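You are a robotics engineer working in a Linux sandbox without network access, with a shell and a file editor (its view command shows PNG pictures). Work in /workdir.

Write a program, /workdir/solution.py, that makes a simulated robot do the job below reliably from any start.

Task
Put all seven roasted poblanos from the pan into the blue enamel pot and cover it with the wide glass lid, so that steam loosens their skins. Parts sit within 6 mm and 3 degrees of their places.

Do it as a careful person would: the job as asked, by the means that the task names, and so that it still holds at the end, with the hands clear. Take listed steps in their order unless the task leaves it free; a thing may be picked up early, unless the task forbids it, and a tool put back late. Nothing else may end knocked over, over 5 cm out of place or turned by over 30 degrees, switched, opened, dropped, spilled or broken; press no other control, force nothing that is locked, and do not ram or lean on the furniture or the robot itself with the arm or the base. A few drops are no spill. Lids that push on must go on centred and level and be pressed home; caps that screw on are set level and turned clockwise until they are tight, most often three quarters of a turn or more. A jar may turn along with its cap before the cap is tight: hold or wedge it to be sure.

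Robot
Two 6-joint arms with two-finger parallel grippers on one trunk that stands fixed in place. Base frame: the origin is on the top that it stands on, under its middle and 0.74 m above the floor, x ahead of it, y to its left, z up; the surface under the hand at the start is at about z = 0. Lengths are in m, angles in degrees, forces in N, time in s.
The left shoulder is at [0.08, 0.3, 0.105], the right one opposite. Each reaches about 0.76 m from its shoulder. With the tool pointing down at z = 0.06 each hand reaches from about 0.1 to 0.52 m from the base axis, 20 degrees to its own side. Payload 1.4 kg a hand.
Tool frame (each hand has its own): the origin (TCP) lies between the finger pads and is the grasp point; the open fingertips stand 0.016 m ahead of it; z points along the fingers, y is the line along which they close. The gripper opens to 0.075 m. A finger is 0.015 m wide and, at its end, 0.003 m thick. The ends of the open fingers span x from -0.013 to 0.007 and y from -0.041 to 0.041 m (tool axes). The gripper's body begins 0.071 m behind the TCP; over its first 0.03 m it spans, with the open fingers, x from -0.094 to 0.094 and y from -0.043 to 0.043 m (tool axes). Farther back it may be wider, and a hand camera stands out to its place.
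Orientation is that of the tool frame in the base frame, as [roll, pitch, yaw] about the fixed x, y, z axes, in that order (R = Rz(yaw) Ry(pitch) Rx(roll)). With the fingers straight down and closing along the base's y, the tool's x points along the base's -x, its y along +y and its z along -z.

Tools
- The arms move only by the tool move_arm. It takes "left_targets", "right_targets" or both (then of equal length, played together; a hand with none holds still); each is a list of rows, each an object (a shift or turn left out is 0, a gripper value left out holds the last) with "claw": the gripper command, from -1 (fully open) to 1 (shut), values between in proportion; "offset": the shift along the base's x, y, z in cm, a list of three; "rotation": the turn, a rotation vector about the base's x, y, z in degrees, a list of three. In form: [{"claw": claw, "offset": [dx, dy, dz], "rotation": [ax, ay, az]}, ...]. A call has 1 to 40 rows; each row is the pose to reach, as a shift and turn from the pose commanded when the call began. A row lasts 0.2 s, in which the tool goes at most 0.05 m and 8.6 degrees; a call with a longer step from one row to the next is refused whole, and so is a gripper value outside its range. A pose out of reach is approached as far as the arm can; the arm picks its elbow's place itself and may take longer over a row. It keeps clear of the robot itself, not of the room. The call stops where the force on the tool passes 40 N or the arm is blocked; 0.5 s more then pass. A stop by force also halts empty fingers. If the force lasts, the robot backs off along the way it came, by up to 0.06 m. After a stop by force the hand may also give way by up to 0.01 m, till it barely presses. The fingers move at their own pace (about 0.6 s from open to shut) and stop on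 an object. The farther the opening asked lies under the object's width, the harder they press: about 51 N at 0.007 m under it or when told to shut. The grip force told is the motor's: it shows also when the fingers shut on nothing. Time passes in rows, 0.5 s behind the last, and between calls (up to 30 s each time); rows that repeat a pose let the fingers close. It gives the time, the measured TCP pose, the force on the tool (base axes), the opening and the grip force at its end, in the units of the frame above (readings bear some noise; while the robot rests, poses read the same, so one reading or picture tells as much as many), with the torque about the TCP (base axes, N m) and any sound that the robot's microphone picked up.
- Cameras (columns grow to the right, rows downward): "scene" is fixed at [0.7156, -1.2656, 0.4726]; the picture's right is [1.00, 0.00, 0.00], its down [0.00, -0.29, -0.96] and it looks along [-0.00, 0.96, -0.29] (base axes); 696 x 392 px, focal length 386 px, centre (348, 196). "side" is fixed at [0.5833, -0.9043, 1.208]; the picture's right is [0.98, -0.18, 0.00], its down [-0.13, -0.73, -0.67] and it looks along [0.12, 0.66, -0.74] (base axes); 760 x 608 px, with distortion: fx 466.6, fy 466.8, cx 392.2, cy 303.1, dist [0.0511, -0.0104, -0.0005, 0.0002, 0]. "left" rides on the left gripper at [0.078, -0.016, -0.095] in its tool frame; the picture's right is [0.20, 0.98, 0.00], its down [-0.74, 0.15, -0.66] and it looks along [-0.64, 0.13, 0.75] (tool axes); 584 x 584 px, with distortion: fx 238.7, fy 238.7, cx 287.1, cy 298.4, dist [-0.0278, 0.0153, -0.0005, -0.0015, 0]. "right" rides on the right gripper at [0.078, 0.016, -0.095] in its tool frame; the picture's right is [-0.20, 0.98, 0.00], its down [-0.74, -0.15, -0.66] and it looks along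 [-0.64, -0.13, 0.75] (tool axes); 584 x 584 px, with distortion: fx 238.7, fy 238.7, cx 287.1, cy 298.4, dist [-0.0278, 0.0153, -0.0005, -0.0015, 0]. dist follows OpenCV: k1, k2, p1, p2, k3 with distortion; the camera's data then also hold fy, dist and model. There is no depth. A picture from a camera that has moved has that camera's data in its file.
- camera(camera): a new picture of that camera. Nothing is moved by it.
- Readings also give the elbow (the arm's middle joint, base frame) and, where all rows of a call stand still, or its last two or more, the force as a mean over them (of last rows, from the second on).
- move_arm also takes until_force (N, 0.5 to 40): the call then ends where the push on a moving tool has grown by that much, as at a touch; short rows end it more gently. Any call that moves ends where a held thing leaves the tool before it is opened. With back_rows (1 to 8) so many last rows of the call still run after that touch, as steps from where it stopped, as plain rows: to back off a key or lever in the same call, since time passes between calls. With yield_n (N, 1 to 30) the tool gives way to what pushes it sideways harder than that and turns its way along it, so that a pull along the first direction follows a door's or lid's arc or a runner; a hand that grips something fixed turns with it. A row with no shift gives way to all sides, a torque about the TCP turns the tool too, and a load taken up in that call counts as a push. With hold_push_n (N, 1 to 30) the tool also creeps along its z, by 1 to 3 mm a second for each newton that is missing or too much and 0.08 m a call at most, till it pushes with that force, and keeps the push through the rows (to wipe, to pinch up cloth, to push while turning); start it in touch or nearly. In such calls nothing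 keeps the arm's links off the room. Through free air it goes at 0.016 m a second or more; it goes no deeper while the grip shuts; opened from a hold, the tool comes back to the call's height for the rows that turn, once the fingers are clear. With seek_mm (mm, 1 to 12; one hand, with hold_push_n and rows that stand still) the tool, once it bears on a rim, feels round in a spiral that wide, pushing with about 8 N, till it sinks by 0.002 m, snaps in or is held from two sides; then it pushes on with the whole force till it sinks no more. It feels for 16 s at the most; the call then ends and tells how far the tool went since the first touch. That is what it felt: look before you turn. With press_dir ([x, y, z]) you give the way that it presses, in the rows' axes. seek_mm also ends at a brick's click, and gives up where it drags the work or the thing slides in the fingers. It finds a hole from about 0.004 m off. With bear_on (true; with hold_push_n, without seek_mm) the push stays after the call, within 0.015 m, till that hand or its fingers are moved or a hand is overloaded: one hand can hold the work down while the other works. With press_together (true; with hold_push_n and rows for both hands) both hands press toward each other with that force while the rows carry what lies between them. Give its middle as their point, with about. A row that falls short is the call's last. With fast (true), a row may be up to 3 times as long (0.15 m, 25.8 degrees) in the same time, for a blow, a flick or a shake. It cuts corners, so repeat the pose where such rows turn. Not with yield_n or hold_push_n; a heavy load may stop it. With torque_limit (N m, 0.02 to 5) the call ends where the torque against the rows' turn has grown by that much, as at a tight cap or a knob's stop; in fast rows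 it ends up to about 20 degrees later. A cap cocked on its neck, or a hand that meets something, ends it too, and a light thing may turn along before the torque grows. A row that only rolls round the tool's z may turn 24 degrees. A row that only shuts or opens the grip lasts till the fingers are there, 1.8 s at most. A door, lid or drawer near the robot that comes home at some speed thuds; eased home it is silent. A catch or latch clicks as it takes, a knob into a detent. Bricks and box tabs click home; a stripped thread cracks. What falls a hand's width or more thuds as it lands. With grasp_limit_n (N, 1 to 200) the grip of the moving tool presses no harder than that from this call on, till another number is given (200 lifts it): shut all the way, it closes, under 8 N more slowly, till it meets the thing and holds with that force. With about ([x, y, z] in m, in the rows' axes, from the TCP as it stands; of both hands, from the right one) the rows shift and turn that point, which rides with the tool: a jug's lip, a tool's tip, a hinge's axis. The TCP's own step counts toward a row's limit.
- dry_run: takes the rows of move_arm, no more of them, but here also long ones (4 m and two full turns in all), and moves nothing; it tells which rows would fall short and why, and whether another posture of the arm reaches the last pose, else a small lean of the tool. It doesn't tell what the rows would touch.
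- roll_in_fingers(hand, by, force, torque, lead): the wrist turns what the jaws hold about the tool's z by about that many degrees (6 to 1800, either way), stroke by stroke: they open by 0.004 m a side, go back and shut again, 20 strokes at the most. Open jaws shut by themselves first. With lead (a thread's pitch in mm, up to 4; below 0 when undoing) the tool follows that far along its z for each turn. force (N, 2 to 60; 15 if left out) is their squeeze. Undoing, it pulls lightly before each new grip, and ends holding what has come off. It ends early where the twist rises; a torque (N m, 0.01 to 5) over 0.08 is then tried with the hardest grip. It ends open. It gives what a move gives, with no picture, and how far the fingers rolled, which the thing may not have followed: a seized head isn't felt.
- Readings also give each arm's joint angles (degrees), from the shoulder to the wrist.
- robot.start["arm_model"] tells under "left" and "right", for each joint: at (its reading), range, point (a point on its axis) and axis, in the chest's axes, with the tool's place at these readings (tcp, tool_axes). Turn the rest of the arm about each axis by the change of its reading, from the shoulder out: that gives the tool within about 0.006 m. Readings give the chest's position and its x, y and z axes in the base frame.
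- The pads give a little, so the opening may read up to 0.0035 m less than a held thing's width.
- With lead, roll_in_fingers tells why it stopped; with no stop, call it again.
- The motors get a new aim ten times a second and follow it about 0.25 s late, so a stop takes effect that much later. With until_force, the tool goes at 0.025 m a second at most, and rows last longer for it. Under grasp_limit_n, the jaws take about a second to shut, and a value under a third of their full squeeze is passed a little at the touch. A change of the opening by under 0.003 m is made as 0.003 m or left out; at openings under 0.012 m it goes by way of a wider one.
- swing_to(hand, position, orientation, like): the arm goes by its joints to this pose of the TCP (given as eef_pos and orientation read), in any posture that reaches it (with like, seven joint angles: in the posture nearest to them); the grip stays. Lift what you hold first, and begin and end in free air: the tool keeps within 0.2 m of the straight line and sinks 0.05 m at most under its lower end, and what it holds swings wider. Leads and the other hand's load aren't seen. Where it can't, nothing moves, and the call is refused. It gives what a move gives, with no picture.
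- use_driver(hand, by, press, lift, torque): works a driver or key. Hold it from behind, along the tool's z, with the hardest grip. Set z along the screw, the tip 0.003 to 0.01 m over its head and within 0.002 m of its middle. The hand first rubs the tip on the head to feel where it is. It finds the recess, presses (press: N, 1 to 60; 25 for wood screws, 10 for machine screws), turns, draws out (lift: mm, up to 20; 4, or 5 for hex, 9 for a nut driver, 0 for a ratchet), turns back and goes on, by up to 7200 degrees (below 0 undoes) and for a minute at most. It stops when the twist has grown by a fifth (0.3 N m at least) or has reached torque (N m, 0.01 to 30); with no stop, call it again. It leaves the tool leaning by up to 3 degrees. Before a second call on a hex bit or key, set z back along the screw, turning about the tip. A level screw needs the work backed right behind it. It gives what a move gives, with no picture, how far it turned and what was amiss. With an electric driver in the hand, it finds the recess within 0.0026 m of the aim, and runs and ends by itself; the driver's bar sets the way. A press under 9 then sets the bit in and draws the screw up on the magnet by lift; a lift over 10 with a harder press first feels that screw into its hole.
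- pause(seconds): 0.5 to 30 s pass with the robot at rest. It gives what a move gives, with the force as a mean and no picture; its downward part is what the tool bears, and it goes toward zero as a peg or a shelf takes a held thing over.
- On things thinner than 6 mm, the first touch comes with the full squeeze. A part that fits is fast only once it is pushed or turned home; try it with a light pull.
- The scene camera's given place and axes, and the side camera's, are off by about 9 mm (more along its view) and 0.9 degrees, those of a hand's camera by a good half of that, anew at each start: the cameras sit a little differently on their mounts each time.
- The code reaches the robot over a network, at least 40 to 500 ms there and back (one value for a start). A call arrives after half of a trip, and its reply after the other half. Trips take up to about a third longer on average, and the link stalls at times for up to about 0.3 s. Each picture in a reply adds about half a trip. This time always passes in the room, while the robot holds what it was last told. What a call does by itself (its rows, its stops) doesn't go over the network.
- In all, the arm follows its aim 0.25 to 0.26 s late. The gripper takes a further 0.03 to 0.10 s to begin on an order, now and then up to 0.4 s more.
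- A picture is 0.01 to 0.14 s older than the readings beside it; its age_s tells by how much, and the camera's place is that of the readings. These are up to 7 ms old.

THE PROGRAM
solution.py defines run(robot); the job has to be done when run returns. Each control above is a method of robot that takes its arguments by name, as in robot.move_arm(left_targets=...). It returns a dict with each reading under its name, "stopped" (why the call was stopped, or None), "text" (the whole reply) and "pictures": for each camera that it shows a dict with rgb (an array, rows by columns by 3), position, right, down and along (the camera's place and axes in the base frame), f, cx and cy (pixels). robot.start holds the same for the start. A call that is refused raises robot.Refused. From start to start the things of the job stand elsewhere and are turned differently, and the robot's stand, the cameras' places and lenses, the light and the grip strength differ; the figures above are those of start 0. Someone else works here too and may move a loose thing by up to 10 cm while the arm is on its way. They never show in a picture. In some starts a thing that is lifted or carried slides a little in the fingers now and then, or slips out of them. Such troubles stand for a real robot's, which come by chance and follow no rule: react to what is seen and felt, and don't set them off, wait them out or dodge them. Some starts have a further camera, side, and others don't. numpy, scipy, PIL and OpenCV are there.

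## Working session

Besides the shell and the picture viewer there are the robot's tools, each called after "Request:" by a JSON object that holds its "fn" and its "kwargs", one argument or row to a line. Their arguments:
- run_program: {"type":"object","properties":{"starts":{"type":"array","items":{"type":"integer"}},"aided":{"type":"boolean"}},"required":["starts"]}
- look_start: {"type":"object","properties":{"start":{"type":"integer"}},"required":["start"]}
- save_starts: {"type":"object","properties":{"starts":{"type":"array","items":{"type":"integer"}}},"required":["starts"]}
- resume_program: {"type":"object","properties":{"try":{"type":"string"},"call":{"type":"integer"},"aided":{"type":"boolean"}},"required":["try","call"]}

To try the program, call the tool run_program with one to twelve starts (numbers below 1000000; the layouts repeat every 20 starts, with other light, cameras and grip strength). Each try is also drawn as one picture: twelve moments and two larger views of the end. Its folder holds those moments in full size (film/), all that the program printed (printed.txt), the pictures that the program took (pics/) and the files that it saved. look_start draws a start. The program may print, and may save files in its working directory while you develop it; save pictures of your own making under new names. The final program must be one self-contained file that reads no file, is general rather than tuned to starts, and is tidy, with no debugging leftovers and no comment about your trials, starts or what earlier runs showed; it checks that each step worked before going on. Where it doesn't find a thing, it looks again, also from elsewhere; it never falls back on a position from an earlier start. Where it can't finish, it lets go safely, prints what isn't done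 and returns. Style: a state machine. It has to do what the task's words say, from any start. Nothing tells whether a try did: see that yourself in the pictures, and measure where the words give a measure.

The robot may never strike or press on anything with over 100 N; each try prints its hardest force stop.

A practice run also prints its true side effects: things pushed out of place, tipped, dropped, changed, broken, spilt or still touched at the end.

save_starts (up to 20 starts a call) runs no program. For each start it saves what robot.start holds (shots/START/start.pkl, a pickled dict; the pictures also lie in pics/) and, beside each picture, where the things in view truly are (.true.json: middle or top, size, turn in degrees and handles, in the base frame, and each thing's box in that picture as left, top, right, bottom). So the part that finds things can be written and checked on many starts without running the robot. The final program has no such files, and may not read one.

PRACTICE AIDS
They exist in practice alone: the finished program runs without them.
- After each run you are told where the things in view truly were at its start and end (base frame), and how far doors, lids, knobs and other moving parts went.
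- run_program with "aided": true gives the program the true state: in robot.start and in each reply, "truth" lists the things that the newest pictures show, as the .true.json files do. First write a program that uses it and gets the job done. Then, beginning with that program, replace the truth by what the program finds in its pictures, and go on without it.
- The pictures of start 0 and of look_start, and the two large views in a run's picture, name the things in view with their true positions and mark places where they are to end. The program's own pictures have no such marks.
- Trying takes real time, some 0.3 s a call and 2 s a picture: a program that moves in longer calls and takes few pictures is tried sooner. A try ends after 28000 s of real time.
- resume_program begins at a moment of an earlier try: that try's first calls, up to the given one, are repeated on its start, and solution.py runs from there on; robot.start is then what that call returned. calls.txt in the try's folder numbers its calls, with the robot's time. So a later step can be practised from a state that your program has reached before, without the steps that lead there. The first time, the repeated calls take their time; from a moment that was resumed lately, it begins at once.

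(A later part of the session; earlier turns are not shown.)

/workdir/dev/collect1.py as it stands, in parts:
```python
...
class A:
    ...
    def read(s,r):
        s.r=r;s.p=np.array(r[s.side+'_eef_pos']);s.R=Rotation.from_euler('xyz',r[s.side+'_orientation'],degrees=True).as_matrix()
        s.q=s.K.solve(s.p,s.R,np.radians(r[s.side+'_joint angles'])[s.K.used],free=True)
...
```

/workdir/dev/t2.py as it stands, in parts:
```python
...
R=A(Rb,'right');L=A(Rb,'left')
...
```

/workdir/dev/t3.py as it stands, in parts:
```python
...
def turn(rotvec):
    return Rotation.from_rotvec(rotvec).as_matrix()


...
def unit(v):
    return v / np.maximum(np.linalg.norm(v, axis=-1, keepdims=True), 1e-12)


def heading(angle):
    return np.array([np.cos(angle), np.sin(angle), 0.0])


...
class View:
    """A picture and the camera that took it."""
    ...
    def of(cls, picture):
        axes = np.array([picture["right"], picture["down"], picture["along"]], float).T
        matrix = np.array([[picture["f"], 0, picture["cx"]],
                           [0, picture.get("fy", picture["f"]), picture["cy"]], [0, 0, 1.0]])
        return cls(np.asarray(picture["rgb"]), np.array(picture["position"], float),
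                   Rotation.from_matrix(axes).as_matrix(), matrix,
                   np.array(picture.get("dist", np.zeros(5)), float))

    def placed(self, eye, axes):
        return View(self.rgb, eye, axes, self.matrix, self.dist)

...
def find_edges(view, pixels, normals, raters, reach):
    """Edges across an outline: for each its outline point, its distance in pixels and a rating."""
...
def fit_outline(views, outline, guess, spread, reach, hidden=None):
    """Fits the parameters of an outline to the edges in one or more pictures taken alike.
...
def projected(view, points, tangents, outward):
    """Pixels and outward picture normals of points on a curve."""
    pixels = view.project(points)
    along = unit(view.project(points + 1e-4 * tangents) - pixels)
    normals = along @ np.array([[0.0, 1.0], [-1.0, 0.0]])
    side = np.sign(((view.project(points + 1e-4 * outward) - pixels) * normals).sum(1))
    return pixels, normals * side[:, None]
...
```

```bash
cd /workdir; cat dev/collect1.py; cat dev/t3.py; cat dev/show.py dev/crop.py
```

```text
import pickle
class A:
    def __init__(s,robot,side):
        s.robot=robot;s.side=side;s.K=Chain(robot.start,side);s.q=s.K.home.copy();s.read(robot.start);s.qc=s.q.copy();s.log=[]
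        v=View.of(robot.start['pictures'][side]); s.mc=s.R.T@(v.eye-s.p); s.mR=s.R.T@v.axes; s.v0=v
    def read(s,r):
        s.r=r;s.p=np.array(r[s.side+'_eef_pos']);s.R=Rotation.from_euler('xyz',r[s.side+'_orientation'],degrees=True).as_matrix()
        s.q=s.K.solve(s.p,s.R,np.radians(r[s.side+'_joint angles'])[s.K.used],free=True)
    def go(s,q,step=0.035,hold=1,claw=None,**kw):
        p0,R0=s.K.pose(s.qc)
        for n in range(1,39):
            P=[s.K.pose(s.qc+(q-s.qc)*k/n) for k in range(n+1)]
            if all(np.linalg.norm(a[0]-b[0])<step and np.linalg.norm(turn_between(a[1],b[1]))<np.radians(8) for a,b in zip(P,P[1:])): break
        rows=[dict(offset=(100*(p-p0)).tolist(),rotation=np.degrees(turn_between(R0,R)).tolist()) for p,R in P[1:]+[P[-1]]*hold]
        if claw is not None:
            for r in rows: r['claw']=claw
        q0=s.q
        r=s.robot.move_arm(**{s.side+'_targets':rows},**kw); s.read(r); s.qc=q.copy()
        s.log.append((q0,q,s.q,np.radians(r[s.side+'_joint angles'])[s.K.used],s.p-s.K.pose(q)[0],r[s.side+'_ft_force']))
        if r['stopped']: print(r['stopped']); s.qc=s.q.copy()
    def to(s,p,yaw,least=0,**kw):
        q=s.K.leaning(np.array(p,float),np.radians(yaw),np.radians(least))
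        if q is None: print('unreachable',p,yaw); return
        s.go(q,**kw)
    def gaze(s,points,eye,floor):
        from scipy.optimize import least_squares
        def misfit(q):
            p,R=s.K.pose(q); c=p+R@s.mc
            d=unit((points-c)@(R@s.mR))
            side=np.arctan2(d[:,0],d[:,2]); up=np.arctan2(-d[:,1],d[:,2])
            over=np.r_[np.abs(side)-np.radians(46),up-np.radians(48),np.radians(10)-up]
            return np.r_[np.maximum(over,0)/0.03,(c-eye)/0.05,max(0,floor-min(p[2]-0.03,c[2]-0.03))/0.004,0.6*q[5]]
        best=None
        b=s.K.bearing(points.mean(0))
        for roll in (-1.2,0,1.2):
            q0=np.clip([np.sign(s.K.axes[0,2])*b,-0.1,1.3,1.4,np.pi/2,roll],s.K.low+.01,s.K.high-.01)
            r=least_squares(misfit,q0,bounds=(s.K.low,s.K.high),max_nfev=40,ftol=1e-4)
            if best is None or r.cost<best.cost: best=r
        q=best.x; p,R=s.K.pose(q)
        print('gaze',round(best.cost,1),np.degrees(q).round(),p.round(3),(p+R@s.mc).round(3),'over',np.round(np.degrees(misfit(q)[:-5].max()*0.03),1))
        return q
    def snap(s,name):
        r=s.robot.camera(camera=s.side); r['reading']={k:v for k,v in s.r.items() if k not in('pictures','truth')}
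        pickle.dump(r,open(name+'.pkl','wb')); return r
def T(r,name): return [t for t in r['truth'] if name in t['name']]

def ring(c,r,z,n=10):
    a=np.arange(n)*2*np.pi/n; return np.c_[c[0]+r*np.cos(a),c[1]+r*np.sin(a),np.full(n,z)]
import cv2
import numpy as np
from scipy import ndimage
from scipy.spatial.transform import Rotation

UP = np.array([0.0, 0.0, 1.0])
TOOL_DOWN = np.diag([-1.0, 1.0, -1.0])


def turn(rotvec):
    return Rotation.from_rotvec(rotvec).as_matrix()


def turn_between(start, end):
    return Rotation.from_matrix(end @ start.T).as_rotvec()


def unit(v):
    return v / np.maximum(np.linalg.norm(v, axis=-1, keepdims=True), 1e-12)


def heading(angle):
    return np.array([np.cos(angle), np.sin(angle), 0.0])


def tool_axes(yaw, lean=0.0, toward=0.0):
    """Fingers down with the camera facing `yaw`, then leant by `lean` to the side `toward`."""
    return turn(lean * np.cross(heading(toward), UP)) @ turn(yaw * UP) @ TOOL_DOWN


class View:
    """A picture and the camera that took it."""

    def __init__(self, rgb, eye, axes, matrix, dist):
        self.rgb, self.eye, self.axes, self.matrix, self.dist = rgb, eye, axes, matrix, dist

    @classmethod
    def of(cls, picture):
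        axes = np.array([picture["right"], picture["down"], picture["along"]], float).T
        matrix = np.array([[picture["f"], 0, picture["cx"]],
                           [0, picture.get("fy", picture["f"]), picture["cy"]], [0, 0, 1.0]])
        return cls(np.asarray(picture["rgb"]), np.array(picture["position"], float),
                   Rotation.from_matrix(axes).as_matrix(), matrix,
                   np.array(picture.get("dist", np.zeros(5)), float))

    def placed(self, eye, axes):
        return View(self.rgb, eye, axes, self.matrix, self.dist)

    def project(self, points):
        """Pixels of points; those behind or far beside the camera land far outside."""
        local = (np.asarray(points) - self.eye) @ self.axes
        depth = np.maximum(local[..., 2], 1e-6)
        x, y = local[..., 0] / depth, local[..., 1] / depth
        r2 = x * x + y * y
        lost = r2 > 4.0
        r2 = np.minimum(r2, 4.0)
        k1, k2, p1, p2, k3 = self.dist
        radial = 1 + r2 * (k1 + r2 * (k2 + r2 * k3))
        pixels = np.stack([x * radial + 2 * p1 * x * y + p2 * (r2 + 2 * x * x),
                           y * radial + p1 * (r2 + 2 * y * y) + 2 * p2 * x * y], -1)
        pixels = pixels * np.diag(self.matrix)[:2] + self.matrix[:2, 2]
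        pixels[lost] = -5000.0
        return pixels

    def rays(self, pixels):
        flat = cv2.undistortPoints(np.asarray(pixels, float).reshape(-1, 1, 2), self.matrix, self.dist)
        flat = flat.reshape(-1, 2)
        return unit(np.c_[flat, np.ones(len(flat))] @ self.axes.T)

    def inside(self, pixels, border=0):
        rows, cols = self.rgb.shape[:2]
        return ((pixels[..., 0] >= border) & (pixels[..., 0] <= cols - 1 - border)
                & (pixels[..., 1] >= border) & (pixels[..., 1] <= rows - 1 - border))


def sample(image, pixels, outside=None):
    """Values of an image at a two-dimensional grid of pixels."""
    grid = np.ascontiguousarray(pixels, np.float32)
    if outside is None:
        return cv2.remap(image, grid, None, cv2.INTER_LINEAR, borderMode=cv2.BORDER_REPLICATE)
    return cv2.remap(image, grid, None, cv2.INTER_LINEAR, borderMode=cv2.BORDER_CONSTANT,
                     borderValue=outside)


class Chain:
    """Kinematics of one arm's six joints."""

    MARGIN = np.radians(3.5)
    STRAIGHT_ELBOW = np.radians(34)

    def __init__(self, start, side):
        model = start["arm_model"][side]
        self.used = [i for i, (low, high) in enumerate(model["range"]) if high > low]
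        chest = np.array(start["chest position"], float)
        self.home = np.radians(model["at"])[self.used]
        self.points = np.array(model["point"])[self.used] + chest
        self.axes = unit(np.array(model["axis"])[self.used])
        self.tcp = np.array(model["tcp"]) + chest
        self.tool = Rotation.from_matrix(np.array(model["tool_axes"]).T).as_matrix()
        self.limits = np.radians(model["range"])[self.used].T
        self.low, self.high = self.limits[0] + self.MARGIN, self.limits[1] - self.MARGIN
        self.low[2] = self.STRAIGHT_ELBOW
        self.foot = self.points[0]

    def links(self, joints):
        turned, shift = np.eye(3), np.zeros(3)
        points, axes = [], []
        for point, axis, step in zip(self.points, self.axes, turn(self.axes * (joints - self.home)[:, None])):
            points.append(turned @ point + shift)
            axes.append(turned @ axis)
            shift = shift + turned @ (point - step @ point)
            turned = turned @ step
        return turned @ self.tcp + shift, turned @ self.tool, np.array(points), np.array(axes)

    def pose(self, joints):
        return self.links(joints)[:2]

    def bearing(self, point):
        return np.arctan2(point[1] - self.foot[1], point[0] - self.foot[0])

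    def solve(self, position, axes, seed=None, free=False):
        """Joints for a pose, or None if it is out of reach. `free` ignores the joints' limits."""
        if seed is None:
            seed = self.seed(position, axes)
        joints = np.array(seed, float)
        for _ in range(40):
            at, tool, points, joint_axes = self.links(joints)
            error = np.r_[position - at, 0.2 * turn_between(tool, axes)]
            if np.linalg.norm(error) < 2e-5:
                break
            jacobian = np.vstack([np.cross(joint_axes, at - points).T, 0.2 * joint_axes.T])
            step = np.linalg.solve(jacobian.T @ jacobian + 2e-5 * np.eye(6), jacobian.T @ error)
            joints += step * min(1.0, 0.4 / np.abs(step).max())
            if joints[2] < 0.3:
                break
        if free:
            return joints
        joints[5] = (joints[5] + np.pi) % (2 * np.pi) - np.pi
        within = np.all(joints >= self.low) and np.all(joints <= self.high)
        return joints if within and np.linalg.norm(error) < 1e-3 else None

    def seed(self, position, axes):
        bearing = self.bearing(position)
        facing = np.arctan2(axes[1, 1], axes[0, 1]) - np.pi / 2
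        roll = (facing - bearing + np.pi) % (2 * np.pi) - np.pi
        up = np.sign(self.axes[0, 2])
        return np.array([up * bearing, 0.4, 1.3, 1.2, np.pi / 2, -up * roll])

    def leaning(self, position, yaw, least=0.0, most=np.radians(56)):
        """Joints for the least outward lean that reaches a position, or None."""
        for lean in np.arange(least, most + 1e-6, np.radians(2)):
            joints = self.solve(position, tool_axes(yaw, lean, self.bearing(position)))
            if joints is not None:
                return joints
        return None


# ---------------------------------------------------------------- fitting outlines to edges

def brightness(colour):
    return colour.mean(-1)


def blueness(colour):
    red, green, blue = np.moveaxis(colour, -1, 0)
    return (blue - np.maximum(red, green)) / (blue + 12.0)


def greenness(colour):
    return (colour[..., 1] - colour[..., 0]) / (colour[..., 1] + 12.0)


def ramp(value, low, high):
    return np.clip((value - low) / (high - low), 0.0, 1.0)


def dark_inside(inner, outer):
    return ramp(np.log((brightness(outer) + 8) / (brightness(inner) + 8)), 0.05, 0.45)


def blue_inside(inner, outer):
    return ramp(blueness(inner) - blueness(outer), 0.05, 0.3)


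def rim_inside(inner, outer):
    """The pot's black rim against its own blue wall or against whatever lies behind it."""
    return np.maximum(blue_inside(outer, inner), dark_inside(inner, outer) * ramp(blueness(outer), 0.3, 0.1))


def any_contrast(inner, outer):
    return ramp(np.linalg.norm(inner - outer, axis=-1) / (brightness(inner + outer) + 30), 0.02, 0.14)


def steel_inside(inner, outer):
    tinted = ramp(greenness(outer) - greenness(inner), 0.01, 0.08)
    return any_contrast(inner, outer) * ramp(blueness(inner), 0.3, 0.15) * (0.6 + 0.4 * tinted)


def steel_outside(inner, outer):
    return steel_inside(outer, inner)


def find_edges(view, pixels, normals, raters, reach):
    """Edges across an outline: for each its outline point, its distance in pixels and a rating."""
    steps = np.arange(-reach - 3, reach + 3.01, 0.5)
    image = view.rgb.astype(np.float32)
    along = normals @ np.array([[0.0, 1.0], [-1.0, 0.0]])
    grid = pixels[:, None] + steps[:, None] * normals[:, None]
    profile = np.mean([sample(image, grid + k * along[:, None]) for k in (-1.5, -0.5, 0.5, 1.5)], axis=0)
    slope = np.linalg.norm(ndimage.gaussian_filter1d(profile, 1.5, axis=1, order=1), axis=2)
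    left, middle, right = slope[:, 4:-6], slope[:, 5:-5], slope[:, 6:-4]
    point, step = np.nonzero((middle > left) & (middle >= right) & (middle > 0.8))
    left, middle, right = left[point, step], middle[point, step], right[point, step]
    step = step + 5
    distance = steps[step] + 0.25 * (left - right) / (left - 2 * middle + right)
    inner = profile[point, step - 3] + profile[point, step - 4]
    outer = profile[point, step + 3] + profile[point, step + 4]
    rating = np.zeros(len(point))
    for rater in set(raters):
        mine = raters[point] == rater
        rating[mine] = rater(inner[mine] / 2, outer[mine] / 2)
    good = (rating > 0.1) & view.inside(pixels[point] + distance[:, None] * normals[point], 2)
    return point[good], distance[good], rating[good]


def best_shift(slopes, prior, edges, width):
    """The change of parameters that lays most outline points on edges, by sampling and reweighting."""
    point, distance, rating = edges
    count, size = slopes.shape
    rows = slopes[point]
    first = np.flatnonzero(np.r_[True, np.diff(point) > 0])

    def merit(shifts):
        fit = rating * np.exp(-0.5 * ((shifts @ rows.T - distance) / width) ** 2)
        return np.maximum.reduceat(fit, first, axis=1).sum(1) - 0.004 * count * ((shifts - prior) ** 2).sum(1)

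    def polish(shift):
        for spread in (2.0, 1.5, 1.0, 1.0, 1.0):
            weight = 0.5 * rating * np.exp(-0.5 * ((rows @ shift - distance) / (spread * width)) ** 2)
            shift = np.linalg.solve((rows.T * weight) @ rows + np.eye(size), rows.T @ (weight * distance) + prior)
        return shift

    picks = np.random.default_rng(0).choice(len(point), (3000, size), p=rating ** 2 / (rating ** 2).sum())
    picked = rows[picks]
    guesses = np.linalg.solve(picked.transpose(0, 2, 1) @ picked + np.eye(size),
                              picked.transpose(0, 2, 1) @ distance[picks][..., None] + prior[:, None])[..., 0]
    leaders = guesses[np.argsort(-merit(guesses))[:12]]
    shifts = np.array([polish(shift) for shift in [np.zeros(size), *leaders]])
    return shifts[np.argmax(merit(shifts))]


def fit_outline(views, outline, guess, spread, reach, hidden=None):
    """Fits the parameters of an outline to the edges in one or more pictures taken alike.

    `outline(parameters)` gives pixels, outward normals and an edge rater for each point.
    Returns the parameters, the share of the visible outline that lies on edges, and the share
    of the outline that is visible.
    """
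    guess, spread = np.array(guess, float), np.array(spread, float)
    values = guess.copy()
    for stage_reach, width in ((reach, 1.5), (7, 0.9), (3, 0.7), (2, None)):
        pixels, normals, raters = outline(values)
        seen = views[0].inside(pixels, 3)
        if hidden is not None:
            seen &= sample(hidden, pixels[None], 1)[0] == 0
        if seen.sum() < 15:
            return values, 0.0, 0.0
        found = [find_edges(view, pixels[seen], normals[seen], raters[seen], stage_reach) for view in views]
        point, distance, rating = (np.concatenate(part) for part in zip(*found))
        if len(point) < 15:
            return values, 0.0, seen.mean()
        if width is None:
            support = np.zeros(seen.sum())
            np.maximum.at(support, point, np.minimum(2 * rating, 1.0) * (np.abs(distance) < 1.2))
            return values, support.mean(), seen.mean()
        slopes = np.array([((outline(values + 1e-3 * step)[0] - pixels) * normals).sum(1)[seen] / 1e-3
                           for step in np.diag(spread)]).T
        order = np.argsort(point, kind="stable")
        values = values + spread * best_shift(np.clip(slopes, -300, 300), (guess - values) / spread,
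                                              (point[order], distance[order], rating[order]), width)


def projected(view, points, tangents, outward):
    """Pixels and outward picture normals of points on a curve."""
    pixels = view.project(points)
    along = unit(view.project(points + 1e-4 * tangents) - pixels)
    normals = along @ np.array([[0.0, 1.0], [-1.0, 0.0]])
    side = np.sign(((view.project(points + 1e-4 * outward) - pixels) * normals).sum(1))
    return pixels, normals * side[:, None]
import pickle,time
from scipy.optimize import least_squares
np.set_printoptions(precision=4,suppress=True,linewidth=200)
def segs(S):
    out=[]; p=S
    for s in (1,-1):
        out+= [((p[0],s*p[7],0.011),(p[1],s*p[8],-0.035),(0,-s,0),16),
               ((p[9],s*p[2],0.012),(p[9],s*p[3],-0.010),(0,s,0),8),
               ((p[9],s*p[4],-0.016),(p[10],s*p[5],-0.046),(0,s,0),12),
               ((p[9]-.001,s*(p[2]-0.0017),p[6]),(p[9]-.001,s*(p[2]-0.0005),p[6]),(0,0,1),3)]
    return out
S=np.array([-0.013,-0.045,0.0408,0.0445,0.0468,0.057,0.016,0.0385,0.0385,0.007,0.009,0,0,0])
def finger_outline(view,S):
    P=[];Tn=[];O=[]
    for a,b,o,n in segs(S):
        P.append(np.linspace(a,b,n)); Tn.append(np.tile(unit(np.subtract(b,a)),(n,1))); O.append(np.tile(o,(n,1)))
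    px,nr=projected(view,np.vstack(P),np.vstack(Tn),np.vstack(O))
    return px,nr,np.full(len(px),dark_inside)
data=[]
for i in range(20):
    st=pickle.load(open(f'shots/{i}/start.pkl','rb'))
    for h in ('left','right'):
        v=View.of(st['pictures'][h]); R=Rotation.from_euler('xyz',st[h+'_orientation'],degrees=True).as_matrix(); t=np.array(st[h+'_eef_pos'])
        data.append((i,h,v,R.T@(v.eye-t),R.T@v.axes))
cam=lambda d,x: d[2].placed(d[3]+x[:3],turn(x[3:6])@d[4])
sp=np.array([.006]*3+[.008]*3)
for it in range(4):
    X=[];obs=[];t0=time.time();Q=[]
    for d in data:
        x,q,vis=fit_outline([d[2]],lambda x:finger_outline(cam(d,x),S),np.zeros(6),sp,30)
        px,nr,ra=finger_outline(cam(d,x),S); pt,di,rt=find_edges(d[2],px,nr,ra,3); k=abs(di)<1.2; pt,di,rt=pt[k],di[k],rt[k]
        obs.append((pt,px[pt]+di[:,None]*nr[pt],nr[pt],rt)); X.append(x);Q.append(q)
    X=np.array(X); print(np.mean(Q))
    def res(z):
        r=[]
        for k,(d,o) in enumerate(zip(data,obs)):
            x=z[14+6*k:20+6*k]; px=finger_outline(cam(d,x),z[:14])[0][o[0]]
            r.append(((px-o[1])*o[2]).sum(1)*o[3]); r.append(x/sp*1.0)
        r.append([(z[6]-0.016)*1e4,(z[9]-0.007)*1e3]); r.append(z[11:14])
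        return np.concatenate(r)
    from scipy.sparse import lil_matrix
    z0=np.r_[S,X.ravel()]; sp_=lil_matrix((len(res(z0)),len(z0))); sp_[:,:14]=1; r0=0
    for k,o in enumerate(obs): n=len(o[0])+6; sp_[r0:r0+n,14+6*k:20+6*k]=1; r0+=n
    s=least_squares(res,z0,jac_sparsity=sp_,tr_options=dict(atol=1e-12,btol=1e-12,maxiter=3000),x_scale='jac',max_nfev=15); S=s.x[:14]; X=s.x[14:].reshape(-1,6)
    print(S,np.median(np.abs(s.fun)))
print('mean L',X[0::2].mean(0),'R',X[1::2].mean(0),'sd',X.std(0))
ims=[]
for d,x in list(zip(data,X))[:12]:
    im=cv2.resize(d[2].rgb[230:430,110:480,::-1],None,fx=1.2,fy=1.2)
    for u in finger_outline(cam(d,x),S)[0]: cv2.circle(im,(int((u[0]-110+.5)*1.2),int((u[1]-230+.5)*1.2)),1,(0,0,255),-1)
    ims.append(im)
cv2.imwrite('dev/v.png',np.vstack([np.hstack(ims[i:i+4]) for i in range(0,12,4)]))
import sys,pickle,cv2,numpy as np
d=sys.argv[1]; ims=[]
for n in sys.argv[2].split(','):
    r=pickle.load(open(f'{d}/{n}.pkl','rb'))
    im=list(r['pictures'].values())[0]['rgb'][...,::-1][:int(sys.argv[3]) if len(sys.argv)>3 else 430].copy()
    cv2.putText(im,n,(5,20),0,0.7,(0,255,255),2); ims.append(im)
while len(ims)%3: ims.append(ims[0]*0)
cv2.imwrite('dev/v.png',np.vstack([np.hstack(ims[i:i+3]) for i in range(0,len(ims),3)]))
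import sys,pickle,cv2,numpy as np
ims=[]
x0,x1,y0,y1,s=[float(a) for a in sys.argv[2].split(',')]; nc=int(sys.argv[3])
for n in sys.argv[1].split(','):
    r=pickle.load(open(f'runs/{n}.pkl','rb'))
    im=list(r['pictures'].values())[0]['rgb'][int(y0):int(y1),int(x0):int(x1),::-1]
    im=cv2.resize(im,None,fx=s,fy=s,interpolation=cv2.INTER_CUBIC)
    cv2.putText(im,n,(5,20),0,0.6,(0,255,255),2); ims.append(im)
while len(ims)%nc: ims.append(ims[0]*0)
cv2.imwrite('dev/v.png',np.vstack([np.hstack(ims[i:i+nc]) for i in range(0,len(ims),nc)]))
```

```bash
cd /workdir; ls runs/005_start3; python dev/show.py runs/005_start3 pan0,lid0,pep0a,pep3b,pot0,pot1,obs0,obs2,obs9,lid1,lid3,lid9 400; python - <<'E'
import pickle
r=pickle.load(open('runs/005_start3/pan0.pkl','rb'))
print(r.keys()); 
for t in r['truth']: print(t)
print(r['reading'].keys())
print({k:v for k,v in r['pictures']['right'].items() if k!='rgb'})
E
```

```text
calls.txt
film
film.png
lid0.pkl
lid1.pkl
lid2.pkl
lid3.pkl
lid4.pkl
lid9.pkl
log.pkl
obs0.pkl
obs1.pkl
obs2.pkl
obs3.pkl
obs9.pkl
obs_150.pkl
obs_160.pkl
obs_175.pkl
pan0.pkl
pep0a.pkl
pep0b.pkl
pep3a.pkl
pep3b.pkl
pep5a.pkl
pep5b.pkl
pics
pot0.pkl
pot1.pkl
printed.txt
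solution.py
dict_keys(['stopped', 'text', 'taken', 'truth', 'pictures', 'reading'])
{'name': 'blue enamel pot', 'centre': [0.286, 0.088, 0.055], 'size': [0.353, 0.284, 0.11], 'yaw': 180.0, 'tilt': 0, 'foot_top_z': [0.0, 0.11]}
{'name': 'roasted poblano', 'centre': [0.452, -0.197, 0.021], 'size': [0.033, 0.053, 0.111], 'yaw': -156.0, 'tilt': 90, 'foot_top_z': [0.004, 0.037]}
{'name': 'roasted poblano', 'centre': [0.376, -0.182, 0.021], 'size': [0.033, 0.053, 0.111], 'yaw': 13.0, 'tilt': 90, 'foot_top_z': [0.004, 0.037]}
{'name': 'roasted poblano', 'centre': [0.296, -0.197, 0.021], 'size': [0.033, 0.053, 0.111], 'yaw': -159.0, 'tilt': 90, 'foot_top_z': [0.004, 0.037]}
{'name': 'roasted poblano', 'centre': [0.216, -0.197, 0.021], 'size': [0.033, 0.053, 0.111], 'yaw': -169.0, 'tilt': 90, 'foot_top_z': [0.004, 0.037]}
{'name': 'roasted poblano', 'centre': [0.42, -0.323, 0.021], 'size': [0.033, 0.053, 0.111], 'yaw': 28.0, 'tilt': 90, 'foot_top_z': [0.004, 0.037]}
{'name': 'roasted poblano', 'centre': [0.333, -0.339, 0.021], 'size': [0.033, 0.053, 0.111], 'yaw': -170.0, 'tilt': 90, 'foot_top_z': [0.004, 0.037]}
{'name': 'roasted poblano', 'centre': [0.251, -0.323, 0.021], 'size': [0.033, 0.053, 0.111], 'yaw': 23.0, 'tilt': 90, 'foot_top_z': [0.004, 0.037]}
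{'name': 'wide glass lid', 'centre': [0.331, 0.428, 0.03], 'size': [0.29, 0.29, 0.06], 'yaw': 86.0, 'tilt': 0, 'foot_top_z': [0.0, 0.06], 'handles': [[0.331, 0.428, 0.052]]}
{'name': 'mill spindle', 'centre': [0.205, -0.498, 0.098], 'size': [0.014, 0.014, 0.182], 'yaw': 90.0, 'tilt': 0, 'foot_top_z': [0.007, 0.189]}
{'name': 'roasting pan', 'centre': [0.335, -0.261, 0.007], 'size': [0.3, 0.33, 0.014], 'yaw': 90.0, 'tilt': 0, 'foot_top_z': [0.0, 0.014]}
{'name': 'spindle block', 'centre': [0.205, -0.52, 0.019], 'size': [0.1, 0.07, 0.037], 'yaw': 90.0, 'tilt': 0, 'foot_top_z': [0.0, 0.037]}
{'name': 'crank washer', 'centre': [0.205, -0.548, 0.039], 'size': [0.024, 0.024, 0.003], 'yaw': 90.0, 'tilt': 0, 'foot_top_z': [0.037, 0.04]}
{'name': 'clay dish', 'centre': [0.06, -0.505, 0.019], 'size': [0.11, 0.107, 0.039], 'yaw': 90.0, 'tilt': 0, 'foot_top_z': [0.0, 0.039]}
{'name': 'nylon bush', 'centre': [0.145, -0.602, 0.012], 'size': [0.03, 0.029, 0.024], 'yaw': 90.0, 'tilt': 0, 'foot_top_z': [0.0, 0.024]}
{'name': 'feed worm', 'centre': [0.155, -0.665, 0.017], 'size': [0.034, 0.034, 0.034], 'yaw': 90.0, 'tilt': 0, 'foot_top_z': [0.0, 0.034]}
dict_keys(['stopped', 'text', 'clock', 'left_eef_pos', 'left_orientation', 'left_ft_force', 'left_wrist_torque', 'left_gripper_width', 'left_grip_force', 'left_joint angles', 'left_elbow', 'right_eef_pos', 'right_orientation', 'right_ft_force', 'right_wrist_torque', 'right_gripper_width', 'right_grip_force', 'right_joint angles', 'right_elbow', "right joints allow a turn about the tool's z of", 'chest position', 'chest axes'])
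{'position': array([ 0.094 , -0.3274,  0.2914]), 'right': array([-0.2323,  0.9688, -0.0864]), 'down': array([0.2873, 0.1532, 0.9455]), 'along': array([ 0.9293,  0.1949, -0.3138]), 'f': 238.7, 'cx': 287.1, 'cy': 298.4, 'fy': 238.7, 'dist': array([-0.0278,  0.0153, -0.0005, -0.0015,  0.    ]), 'model': 'radial', 'age_s': 0.11}
```

View /workdir/dev/v.png

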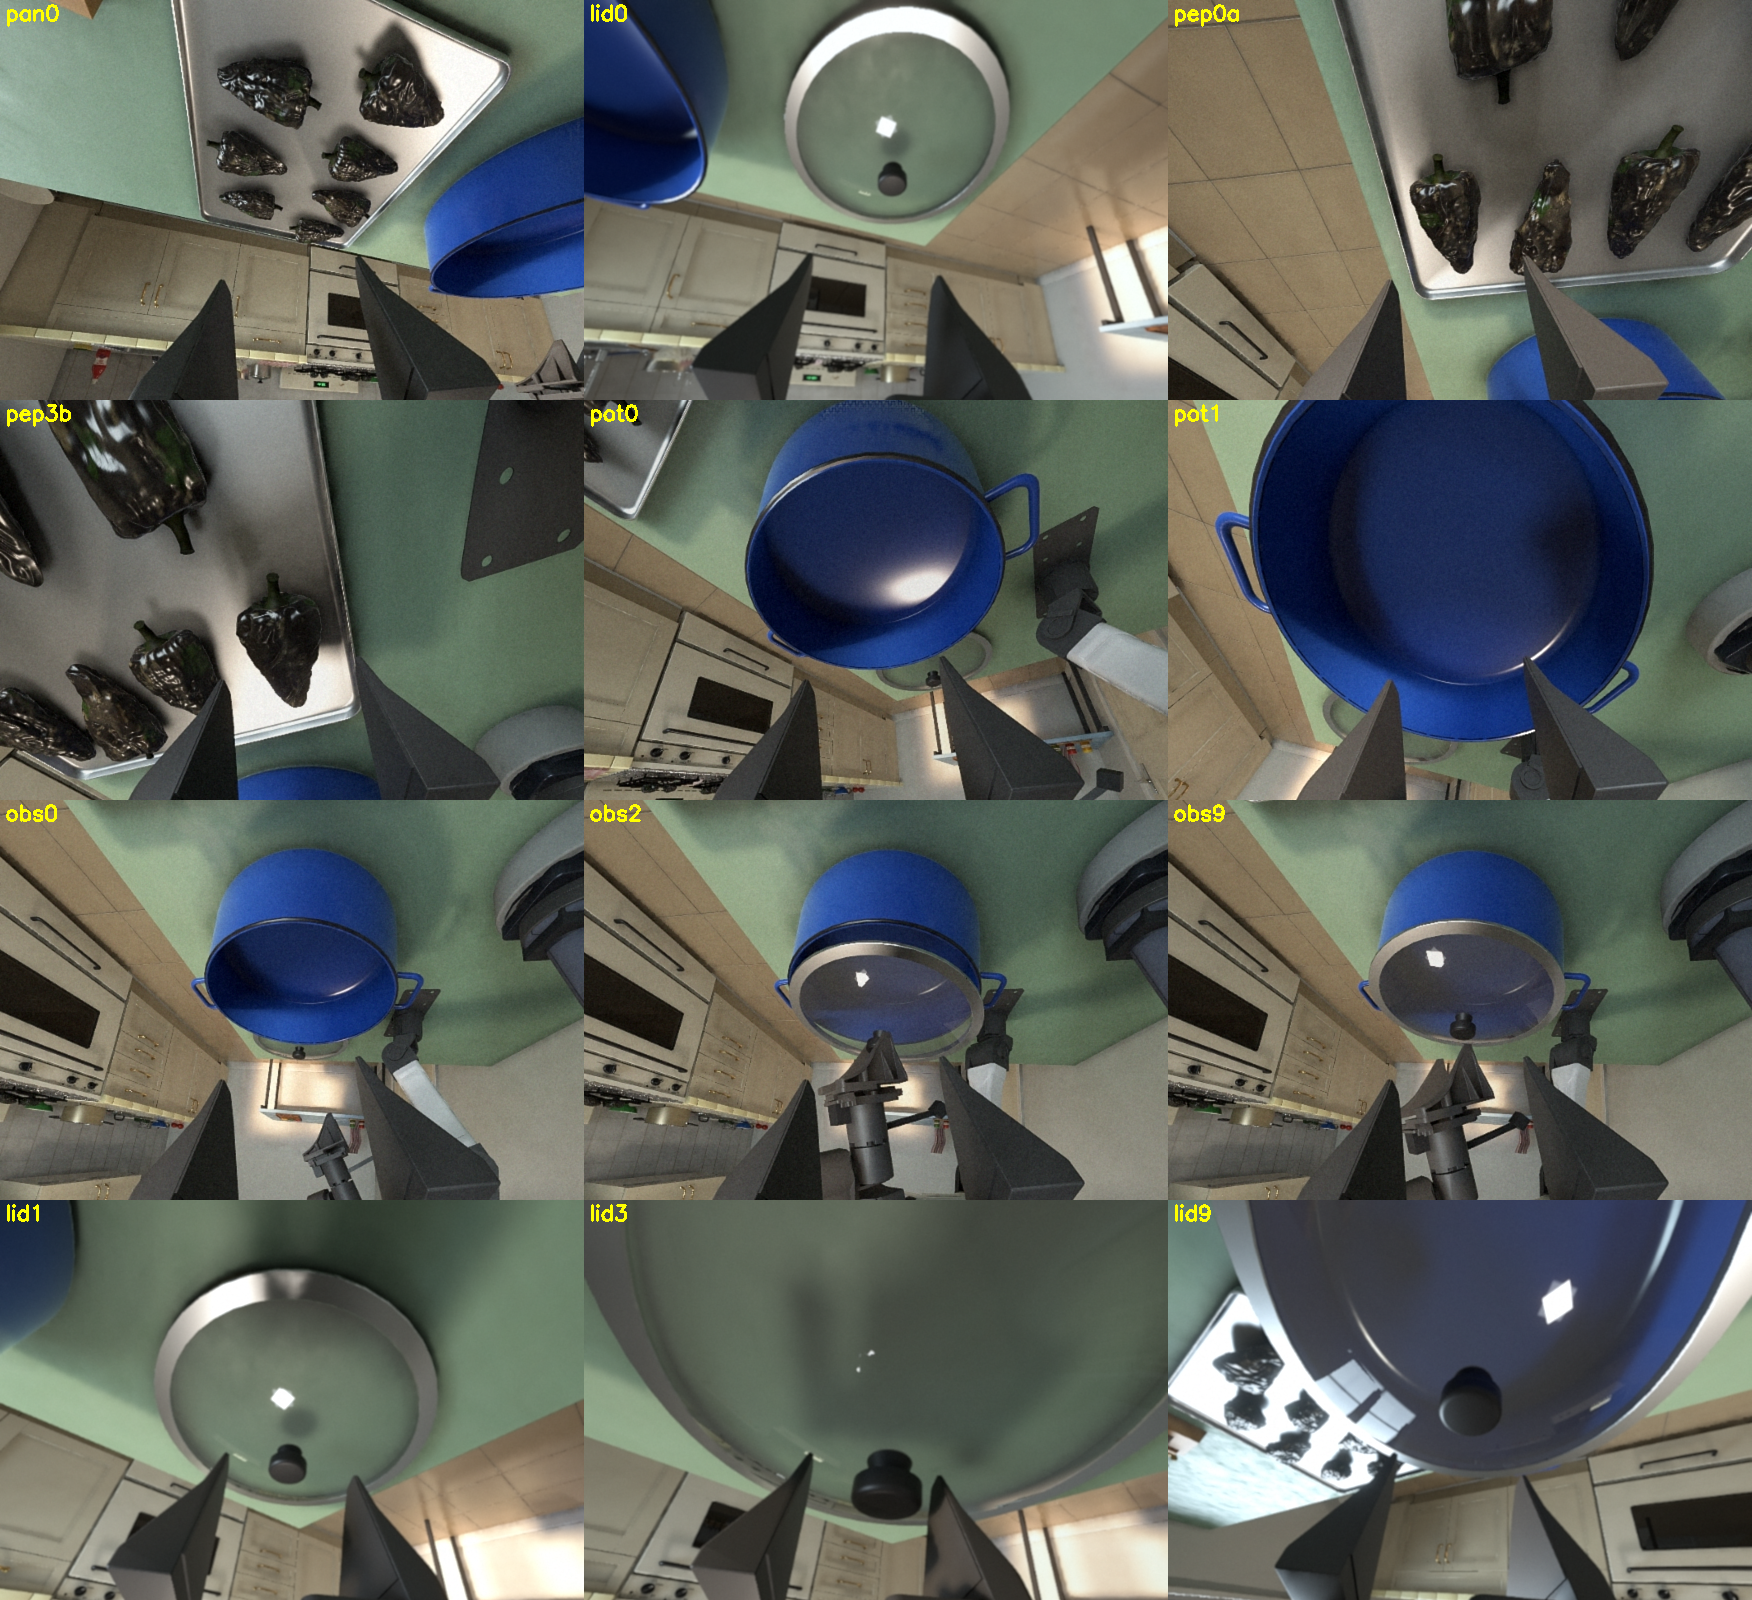

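```bash
cd /workdir; cat > dev/p3_shapes.py <<'E'


# ---------------------------------------------------------------- outlines of fingers, pot and lid

FULL_CIRCLE = np.linspace(0, 2 * np.pi, 72, endpoint=False)
FINGER_EDGES = [
    ((-0.0080, 0.0373, 0.011), (-0.0499, 0.0398, -0.035), (0, -1, 0), 16),
    ((0.0066, 0.0407, 0.012), (0.0066, 0.0446, -0.010), (0, 1, 0), 8),
    ((0.0066, 0.0465, -0.016), (0.0066, 0.0589, -0.046), (0, 1, 0), 12),
    ((0.0056, 0.0390, 0.016), (0.0056, 0.0402, 0.016), (0, 0, 1), 3),
]


def joined(parts):
    return tuple(np.concatenate(column) for column in zip(*parts))


def line_edge(view, start, end, outward, count, rater):
    points = np.linspace(start, end, count)
    return (*projected(view, points, unit(np.subtract(end, start)), np.asarray(outward)), np.full(count, rater))


def ring_edge(view, centre, tilt, ring, side, rater, angles=FULL_CIRCLE):
    """The outer (side 1) or inner (side -1) contour of a ring given as radius, height and bead radius."""
    radius, height, bead = ring
    radial = np.c_[np.cos(angles), np.sin(angles), 0 * angles] @ tilt.T
    tangents = np.cross(tilt[:, 2], radial)
    core = centre + radius * radial + height * tilt[:, 2]
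    outward = side * unit(np.cross(core - view.eye, tangents))
    return (*projected(view, core + bead * outward, tangents, outward), np.full(len(angles), rater))


def facing_arc(view, centre, tilt, radius):
    """Direction and half the angle of the side of a cylinder that faces the camera."""
    x, y, _ = (view.eye - centre) @ tilt
    return np.arctan2(y, x), np.arccos(min(radius / np.hypot(x, y), 0.999))


def finger_outline(view):
    mirrors = (np.array([1, 1, 1]), np.array([1, -1, 1]))
    return joined(line_edge(view, start * mirror, end * mirror, outward * mirror, count, dark_inside)
                  for mirror in mirrors for start, end, outward, count in FINGER_EDGES)
E
cat > dev/lib.py <<'E'
import pickle,time,glob,os,sys
for f in ('p1_geom','p2_fit','p3_shapes'): exec(open(f'/workdir/dev/{f}.py').read())
np.set_printoptions(precision=4,suppress=True,linewidth=200)
def pose_of(r,h): return np.array(r[h+'_eef_pos']),Rotation.from_euler('xyz',r[h+'_orientation'],degrees=True).as_matrix()
_m={}
def mount(i,h):
    if (i,h) not in _m:
        st=pickle.load(open(f'/workdir/shots/{i}/start.pkl','rb')); v=View.of(st['pictures'][h]); t,R=pose_of(st,h)
        mc,mR=R.T@(v.eye-t),R.T@v.axes
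        x,q,_=fit_outline([v],lambda x:finger_outline(v.placed(mc+x[:3],turn(x[3:])@mR)),np.zeros(6),[.006]*3+[.008]*3,30)
        _m[i,h]=(mc+x[:3],turn(x[3:])@mR)
    return _m[i,h]
def load(i,name,run='005'):
    r=pickle.load(open(f'/workdir/runs/{run}_start{i}/{name}.pkl','rb')); h=list(r['pictures'])[0]
    v=View.of(r['pictures'][h]); t,R=pose_of(r['reading'],h); mc,mR=mount(i,h)
    v=v.placed(t+R@mc,R@mR); v.tool=(t,R)
    return v,r['truth']
def T(tr,name): return [t for t in tr if name in t['name']]
STARTS=[0,1,3,4,9,10,12,17]
def draw(v,px,col=(0,0,255),s=1.5,im=None,rows=340):
    if im is None: im=cv2.resize(v.rgb[:rows,:,::-1],None,fx=s,fy=s,interpolation=cv2.INTER_CUBIC)
    for u in px:
        if abs(u).max()<2000: cv2.circle(im,(int(((u[0]+.5)*s-.5)*16),int(((u[1]+.5)*s-.5)*16)),12,col,-1,cv2.LINE_AA,4)
    return im
def sheet(ims,n,name='v'):
    ims=list(ims)
    while len(ims)%n: ims.append(ims[0]*0)
    cv2.imwrite(f'/workdir/dev/{name}.png',np.vstack([np.hstack(ims[i:i+n]) for i in range(0,len(ims),n)]))
E
cat > dev/t4.py <<'E'
exec(open('/workdir/dev/lib.py').read())
from scipy.optimize import least_squares
from scipy.sparse import lil_matrix
def pot_outline(view,x,S,wall=True):
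    centre,tilt=x[:3],turn([x[3],x[4],0])
    rim=(0.142-S[0],0.11-S[0],S[0]); foot=(S[1]-S[2],S[2]+S[4],S[2])
    parts=[ring_edge(view,centre,tilt,rim,1,rim_inside),ring_edge(view,centre,tilt,rim,-1,rim_inside)]
    if wall:
        mid,half=facing_arc(view,centre,tilt,S[1])
        parts.append(ring_edge(view,centre,tilt,foot,1,blue_inside,mid+half*np.linspace(-.9,.9,40)))
        for s in (-1,1):
            o=tilt@heading(mid+s*half)
            parts.append(line_edge(view,centre+S[1]*o+0.02*tilt[:,2],centre+S[3]*o+0.08*tilt[:,2],o,8,blue_inside))
    return joined(parts)
S=np.array([0.003,0.136,0.008,0.136,0.0])
data=[]
for i in STARTS:
    for n in ('pot0','pot1','obs0'):
        v,tr=load(i,n); c=np.array(T(tr,'pot')[0]['centre']); c[2]=0
        data.append((i,n,v,c,np.linalg.norm((v.eye-c)[:2])>0.16))
sp=np.array([.02,.02,.02,.06,.06])
X=[np.r_[d[3],0,0] for d in data]
for it in range(3):
    obs=[];Q=[]
    for k,d in enumerate(data):
        x,q,vis=fit_outline([d[2]],lambda x:pot_outline(d[2],x,S,d[4]),np.r_[d[3],0,0],sp,35)
        px,nr,ra=pot_outline(d[2],x,S,d[4]); pt,di,rt=find_edges(d[2],px,nr,ra,4); kk=abs(di)<2; pt,di,rt=pt[kk],di[kk],rt[kk]
        obs.append((pt,px[pt]+di[:,None]*nr[pt],nr[pt],rt)); X[k]=x;Q.append(q)
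    print(np.round(Q,2))
    n=len(S)
    def res(z):
        r=[]
        for k,(d,o) in enumerate(zip(data,obs)):
            x=z[n+5*k:n+5+5*k]; px=pot_outline(d[2],x,z[:n],d[4])[0][o[0]]
            r.append(((px-o[1])*o[2]).sum(1)*o[3])
        r.append([z[4]*1e4])
        return np.concatenate(r)
    z0=np.r_[S,np.ravel(X)]; sp_=lil_matrix((len(res(z0)),len(z0))); sp_[:,:n]=1; r0=0
    for k,o in enumerate(obs): m=len(o[0]); sp_[r0:r0+m,n+5*k:n+5+5*k]=1; r0+=m
    s=least_squares(res,z0,jac_sparsity=sp_,loss='soft_l1',f_scale=0.4,tr_options=dict(atol=1e-12,btol=1e-12,maxiter=3000),x_scale='jac',max_nfev=15); S=s.x[:n]; X=list(s.x[n:].reshape(-1,5))
    print(S,np.median(np.abs(s.fun)))
for d,x in zip(data,X): print(d[0],d[1],((x[:3]-d[3])*1000).round(1),np.degrees(x[3:]).round(1))
sheet([draw(d[2],pot_outline(d[2],x,S,d[4])[0],s=1.1) for d,x in list(zip(data,X))[:9]],3)
E
time python dev/t4.py
```

```text
[0.57 0.41 0.58 0.5  0.46 0.59 0.52 0.46 0.56 0.56 0.38 0.64 0.56 0.45 0.54 0.52 0.43 0.54 0.5  0.44 0.57 0.49 0.43 0.51]
[ 0.0026  0.1377  0.0136  0.1373 -0.    ] 0.25830415807408097
[0.59 0.43 0.62 0.57 0.51 0.7  0.6  0.43 0.68 0.6  0.41 0.75 0.54 0.46 0.58 0.49 0.4  0.62 0.55 0.46 0.61 0.53 0.44 0.63]
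[0.0022 0.1389 0.0169 0.1383 0.    ] 0.25760182231659834
[0.68 0.53 0.71 0.57 0.54 0.82 0.72 0.56 0.7  0.74 0.45 0.84 0.68 0.47 0.7  0.5  0.51 0.65 0.58 0.6  0.72 0.62 0.46 0.69]
[0.0017 0.1402 0.0193 0.1392 0.    ] 0.2438617618023094
0 pot0 [12.5 30.6 23. ] [ 2.5 -4.9]
0 pot1 [ 6.3 28.9 10.8] [ 3.1 -4.5]
0 obs0 [ 25.  -14.   11.2] [-1.5 -5.5]
1 pot0 [14.   8.5 21.8] [ 0.5 -4.2]
1 pot1 [12.5 12.3 21.5] [ 1.  -4.7]
1 obs0 [22.7 -4.6  9.4] [-1.1 -5.2]
3 pot0 [ 6.7  8.6 14.7] [ 1.5 -1.5]
3 pot1 [ 3.2  9.9 12.5] [ 2.2 -1.4]
3 obs0 [12.6 -2.3 14.5] [ 1.  -1.2]
4 pot0 [ 0.9 24.4 18.5] [ 2.7 -2.2]
4 pot1 [-0.3 23.2 12.2] [ 3.4 -2.1]
4 obs0 [16.7  9.3 20.2] [ 1.3 -3.9]
9 pot0 [-6.1  0.9  2.1] [-0.6  0.7]
9 pot1 [-3.4  2.7  4.5] [1.3 1.3]
9 obs0 [ 1.6 -5.2  4.9] [-0.4 -1.7]
10 pot0 [ -1.4 -28.   -3. ] [-2.7  1.5]
10 pot1 [  1.6 -22.4  -0.3] [-2.6  1.9]
10 obs0 [-12.4 -21.2 -10. ] [-1.7  2.6]
12 pot0 [-13.3 -31.6  -9.3] [-2.1  4. ]
12 pot1 [ -4.8 -30.1  -3.9] [-2.8  3.8]
12 obs0 [-24.5 -23.9 -14.8] [-1.8  5.1]
17 pot0 [ 0.7 16.5 18.3] [ 3.1 -0.8]
17 pot1 [-2.6 15.  15. ] [ 3.2 -1.1]
17 obs0 [14.4  6.5 18.1] [ 1.7 -1.4]
real	0m8.291s
user	0m12.847s
sys	0m0.153s
```

View /workdir/dev/v.png

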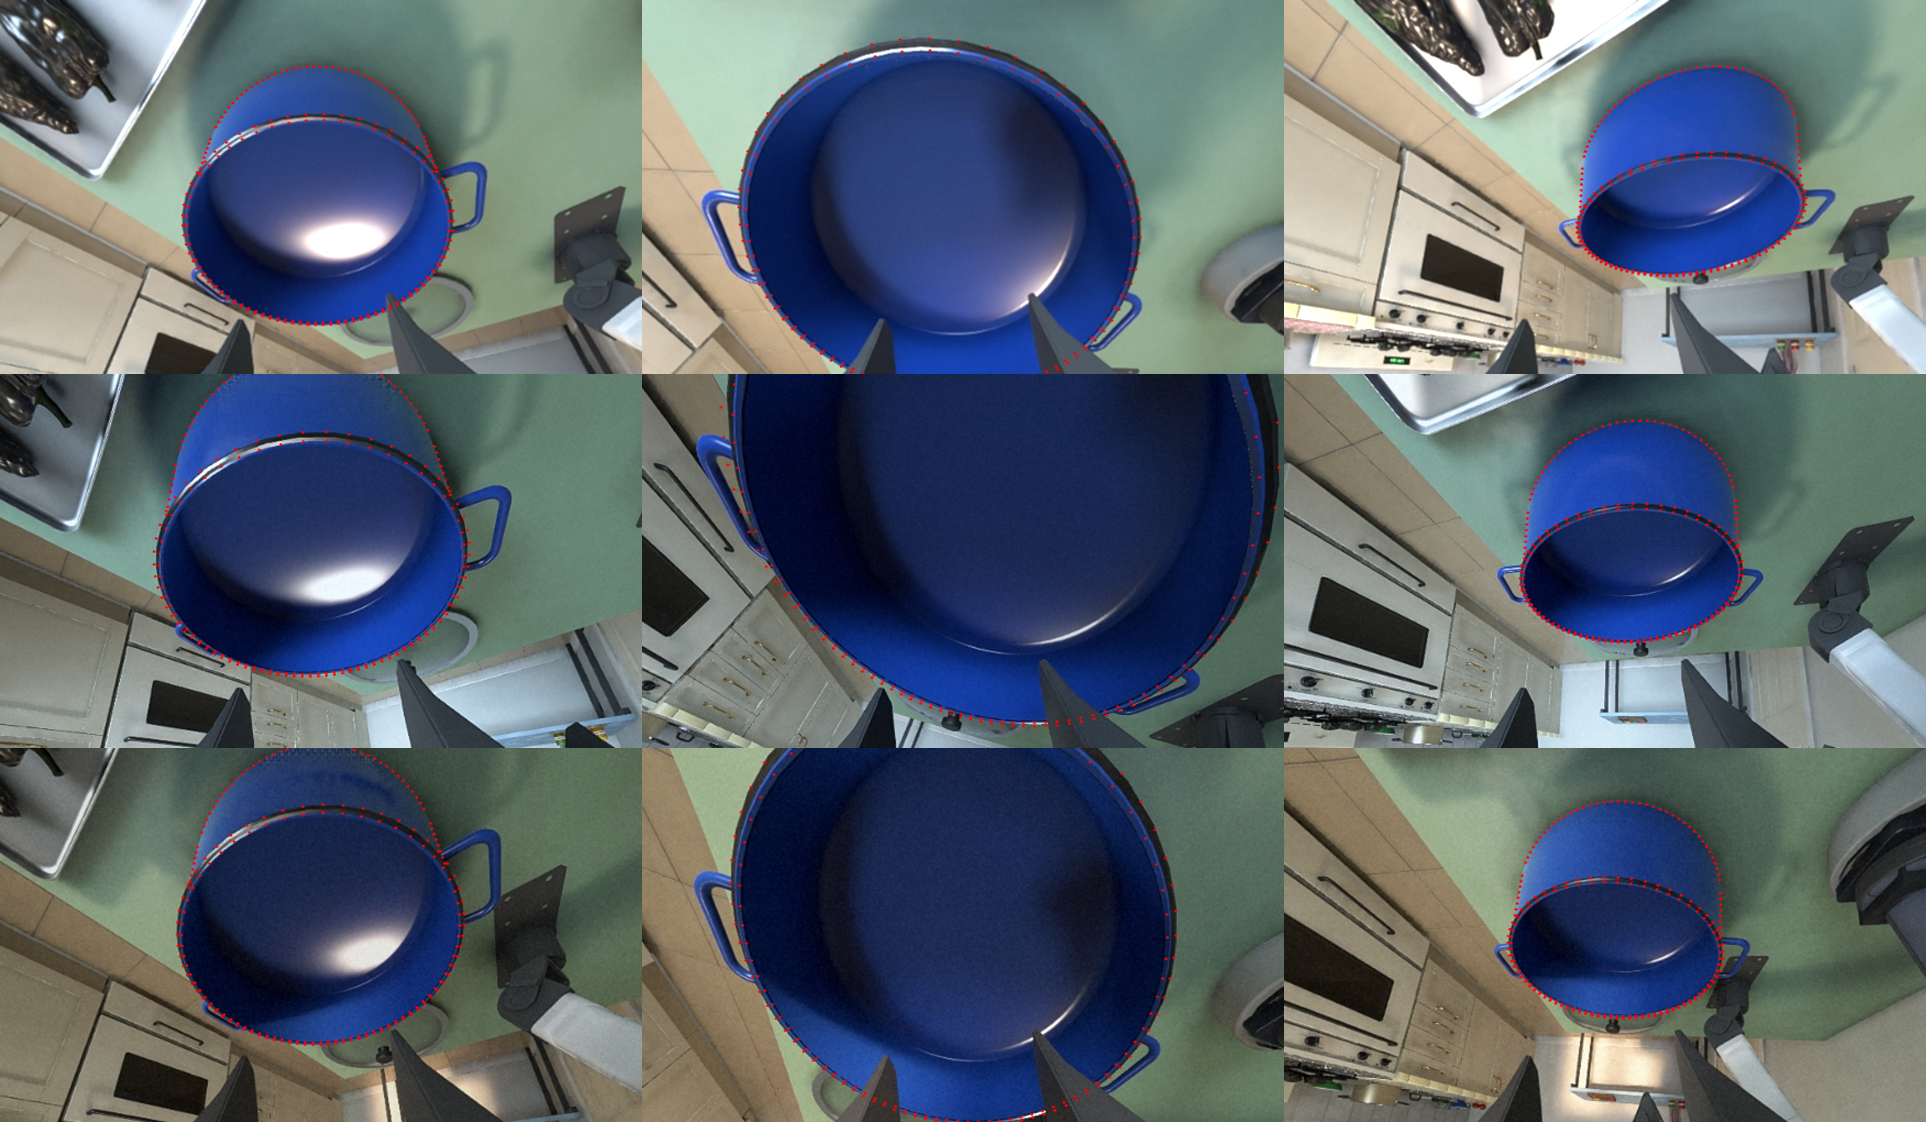

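```bash
cd /workdir; python dev/crop.py 005_start0/pot0,005_start0/obs0,005_start0/obs9,005_start1/obs9 150,450,90,300,3.1 2
```

```text
(no output)
```

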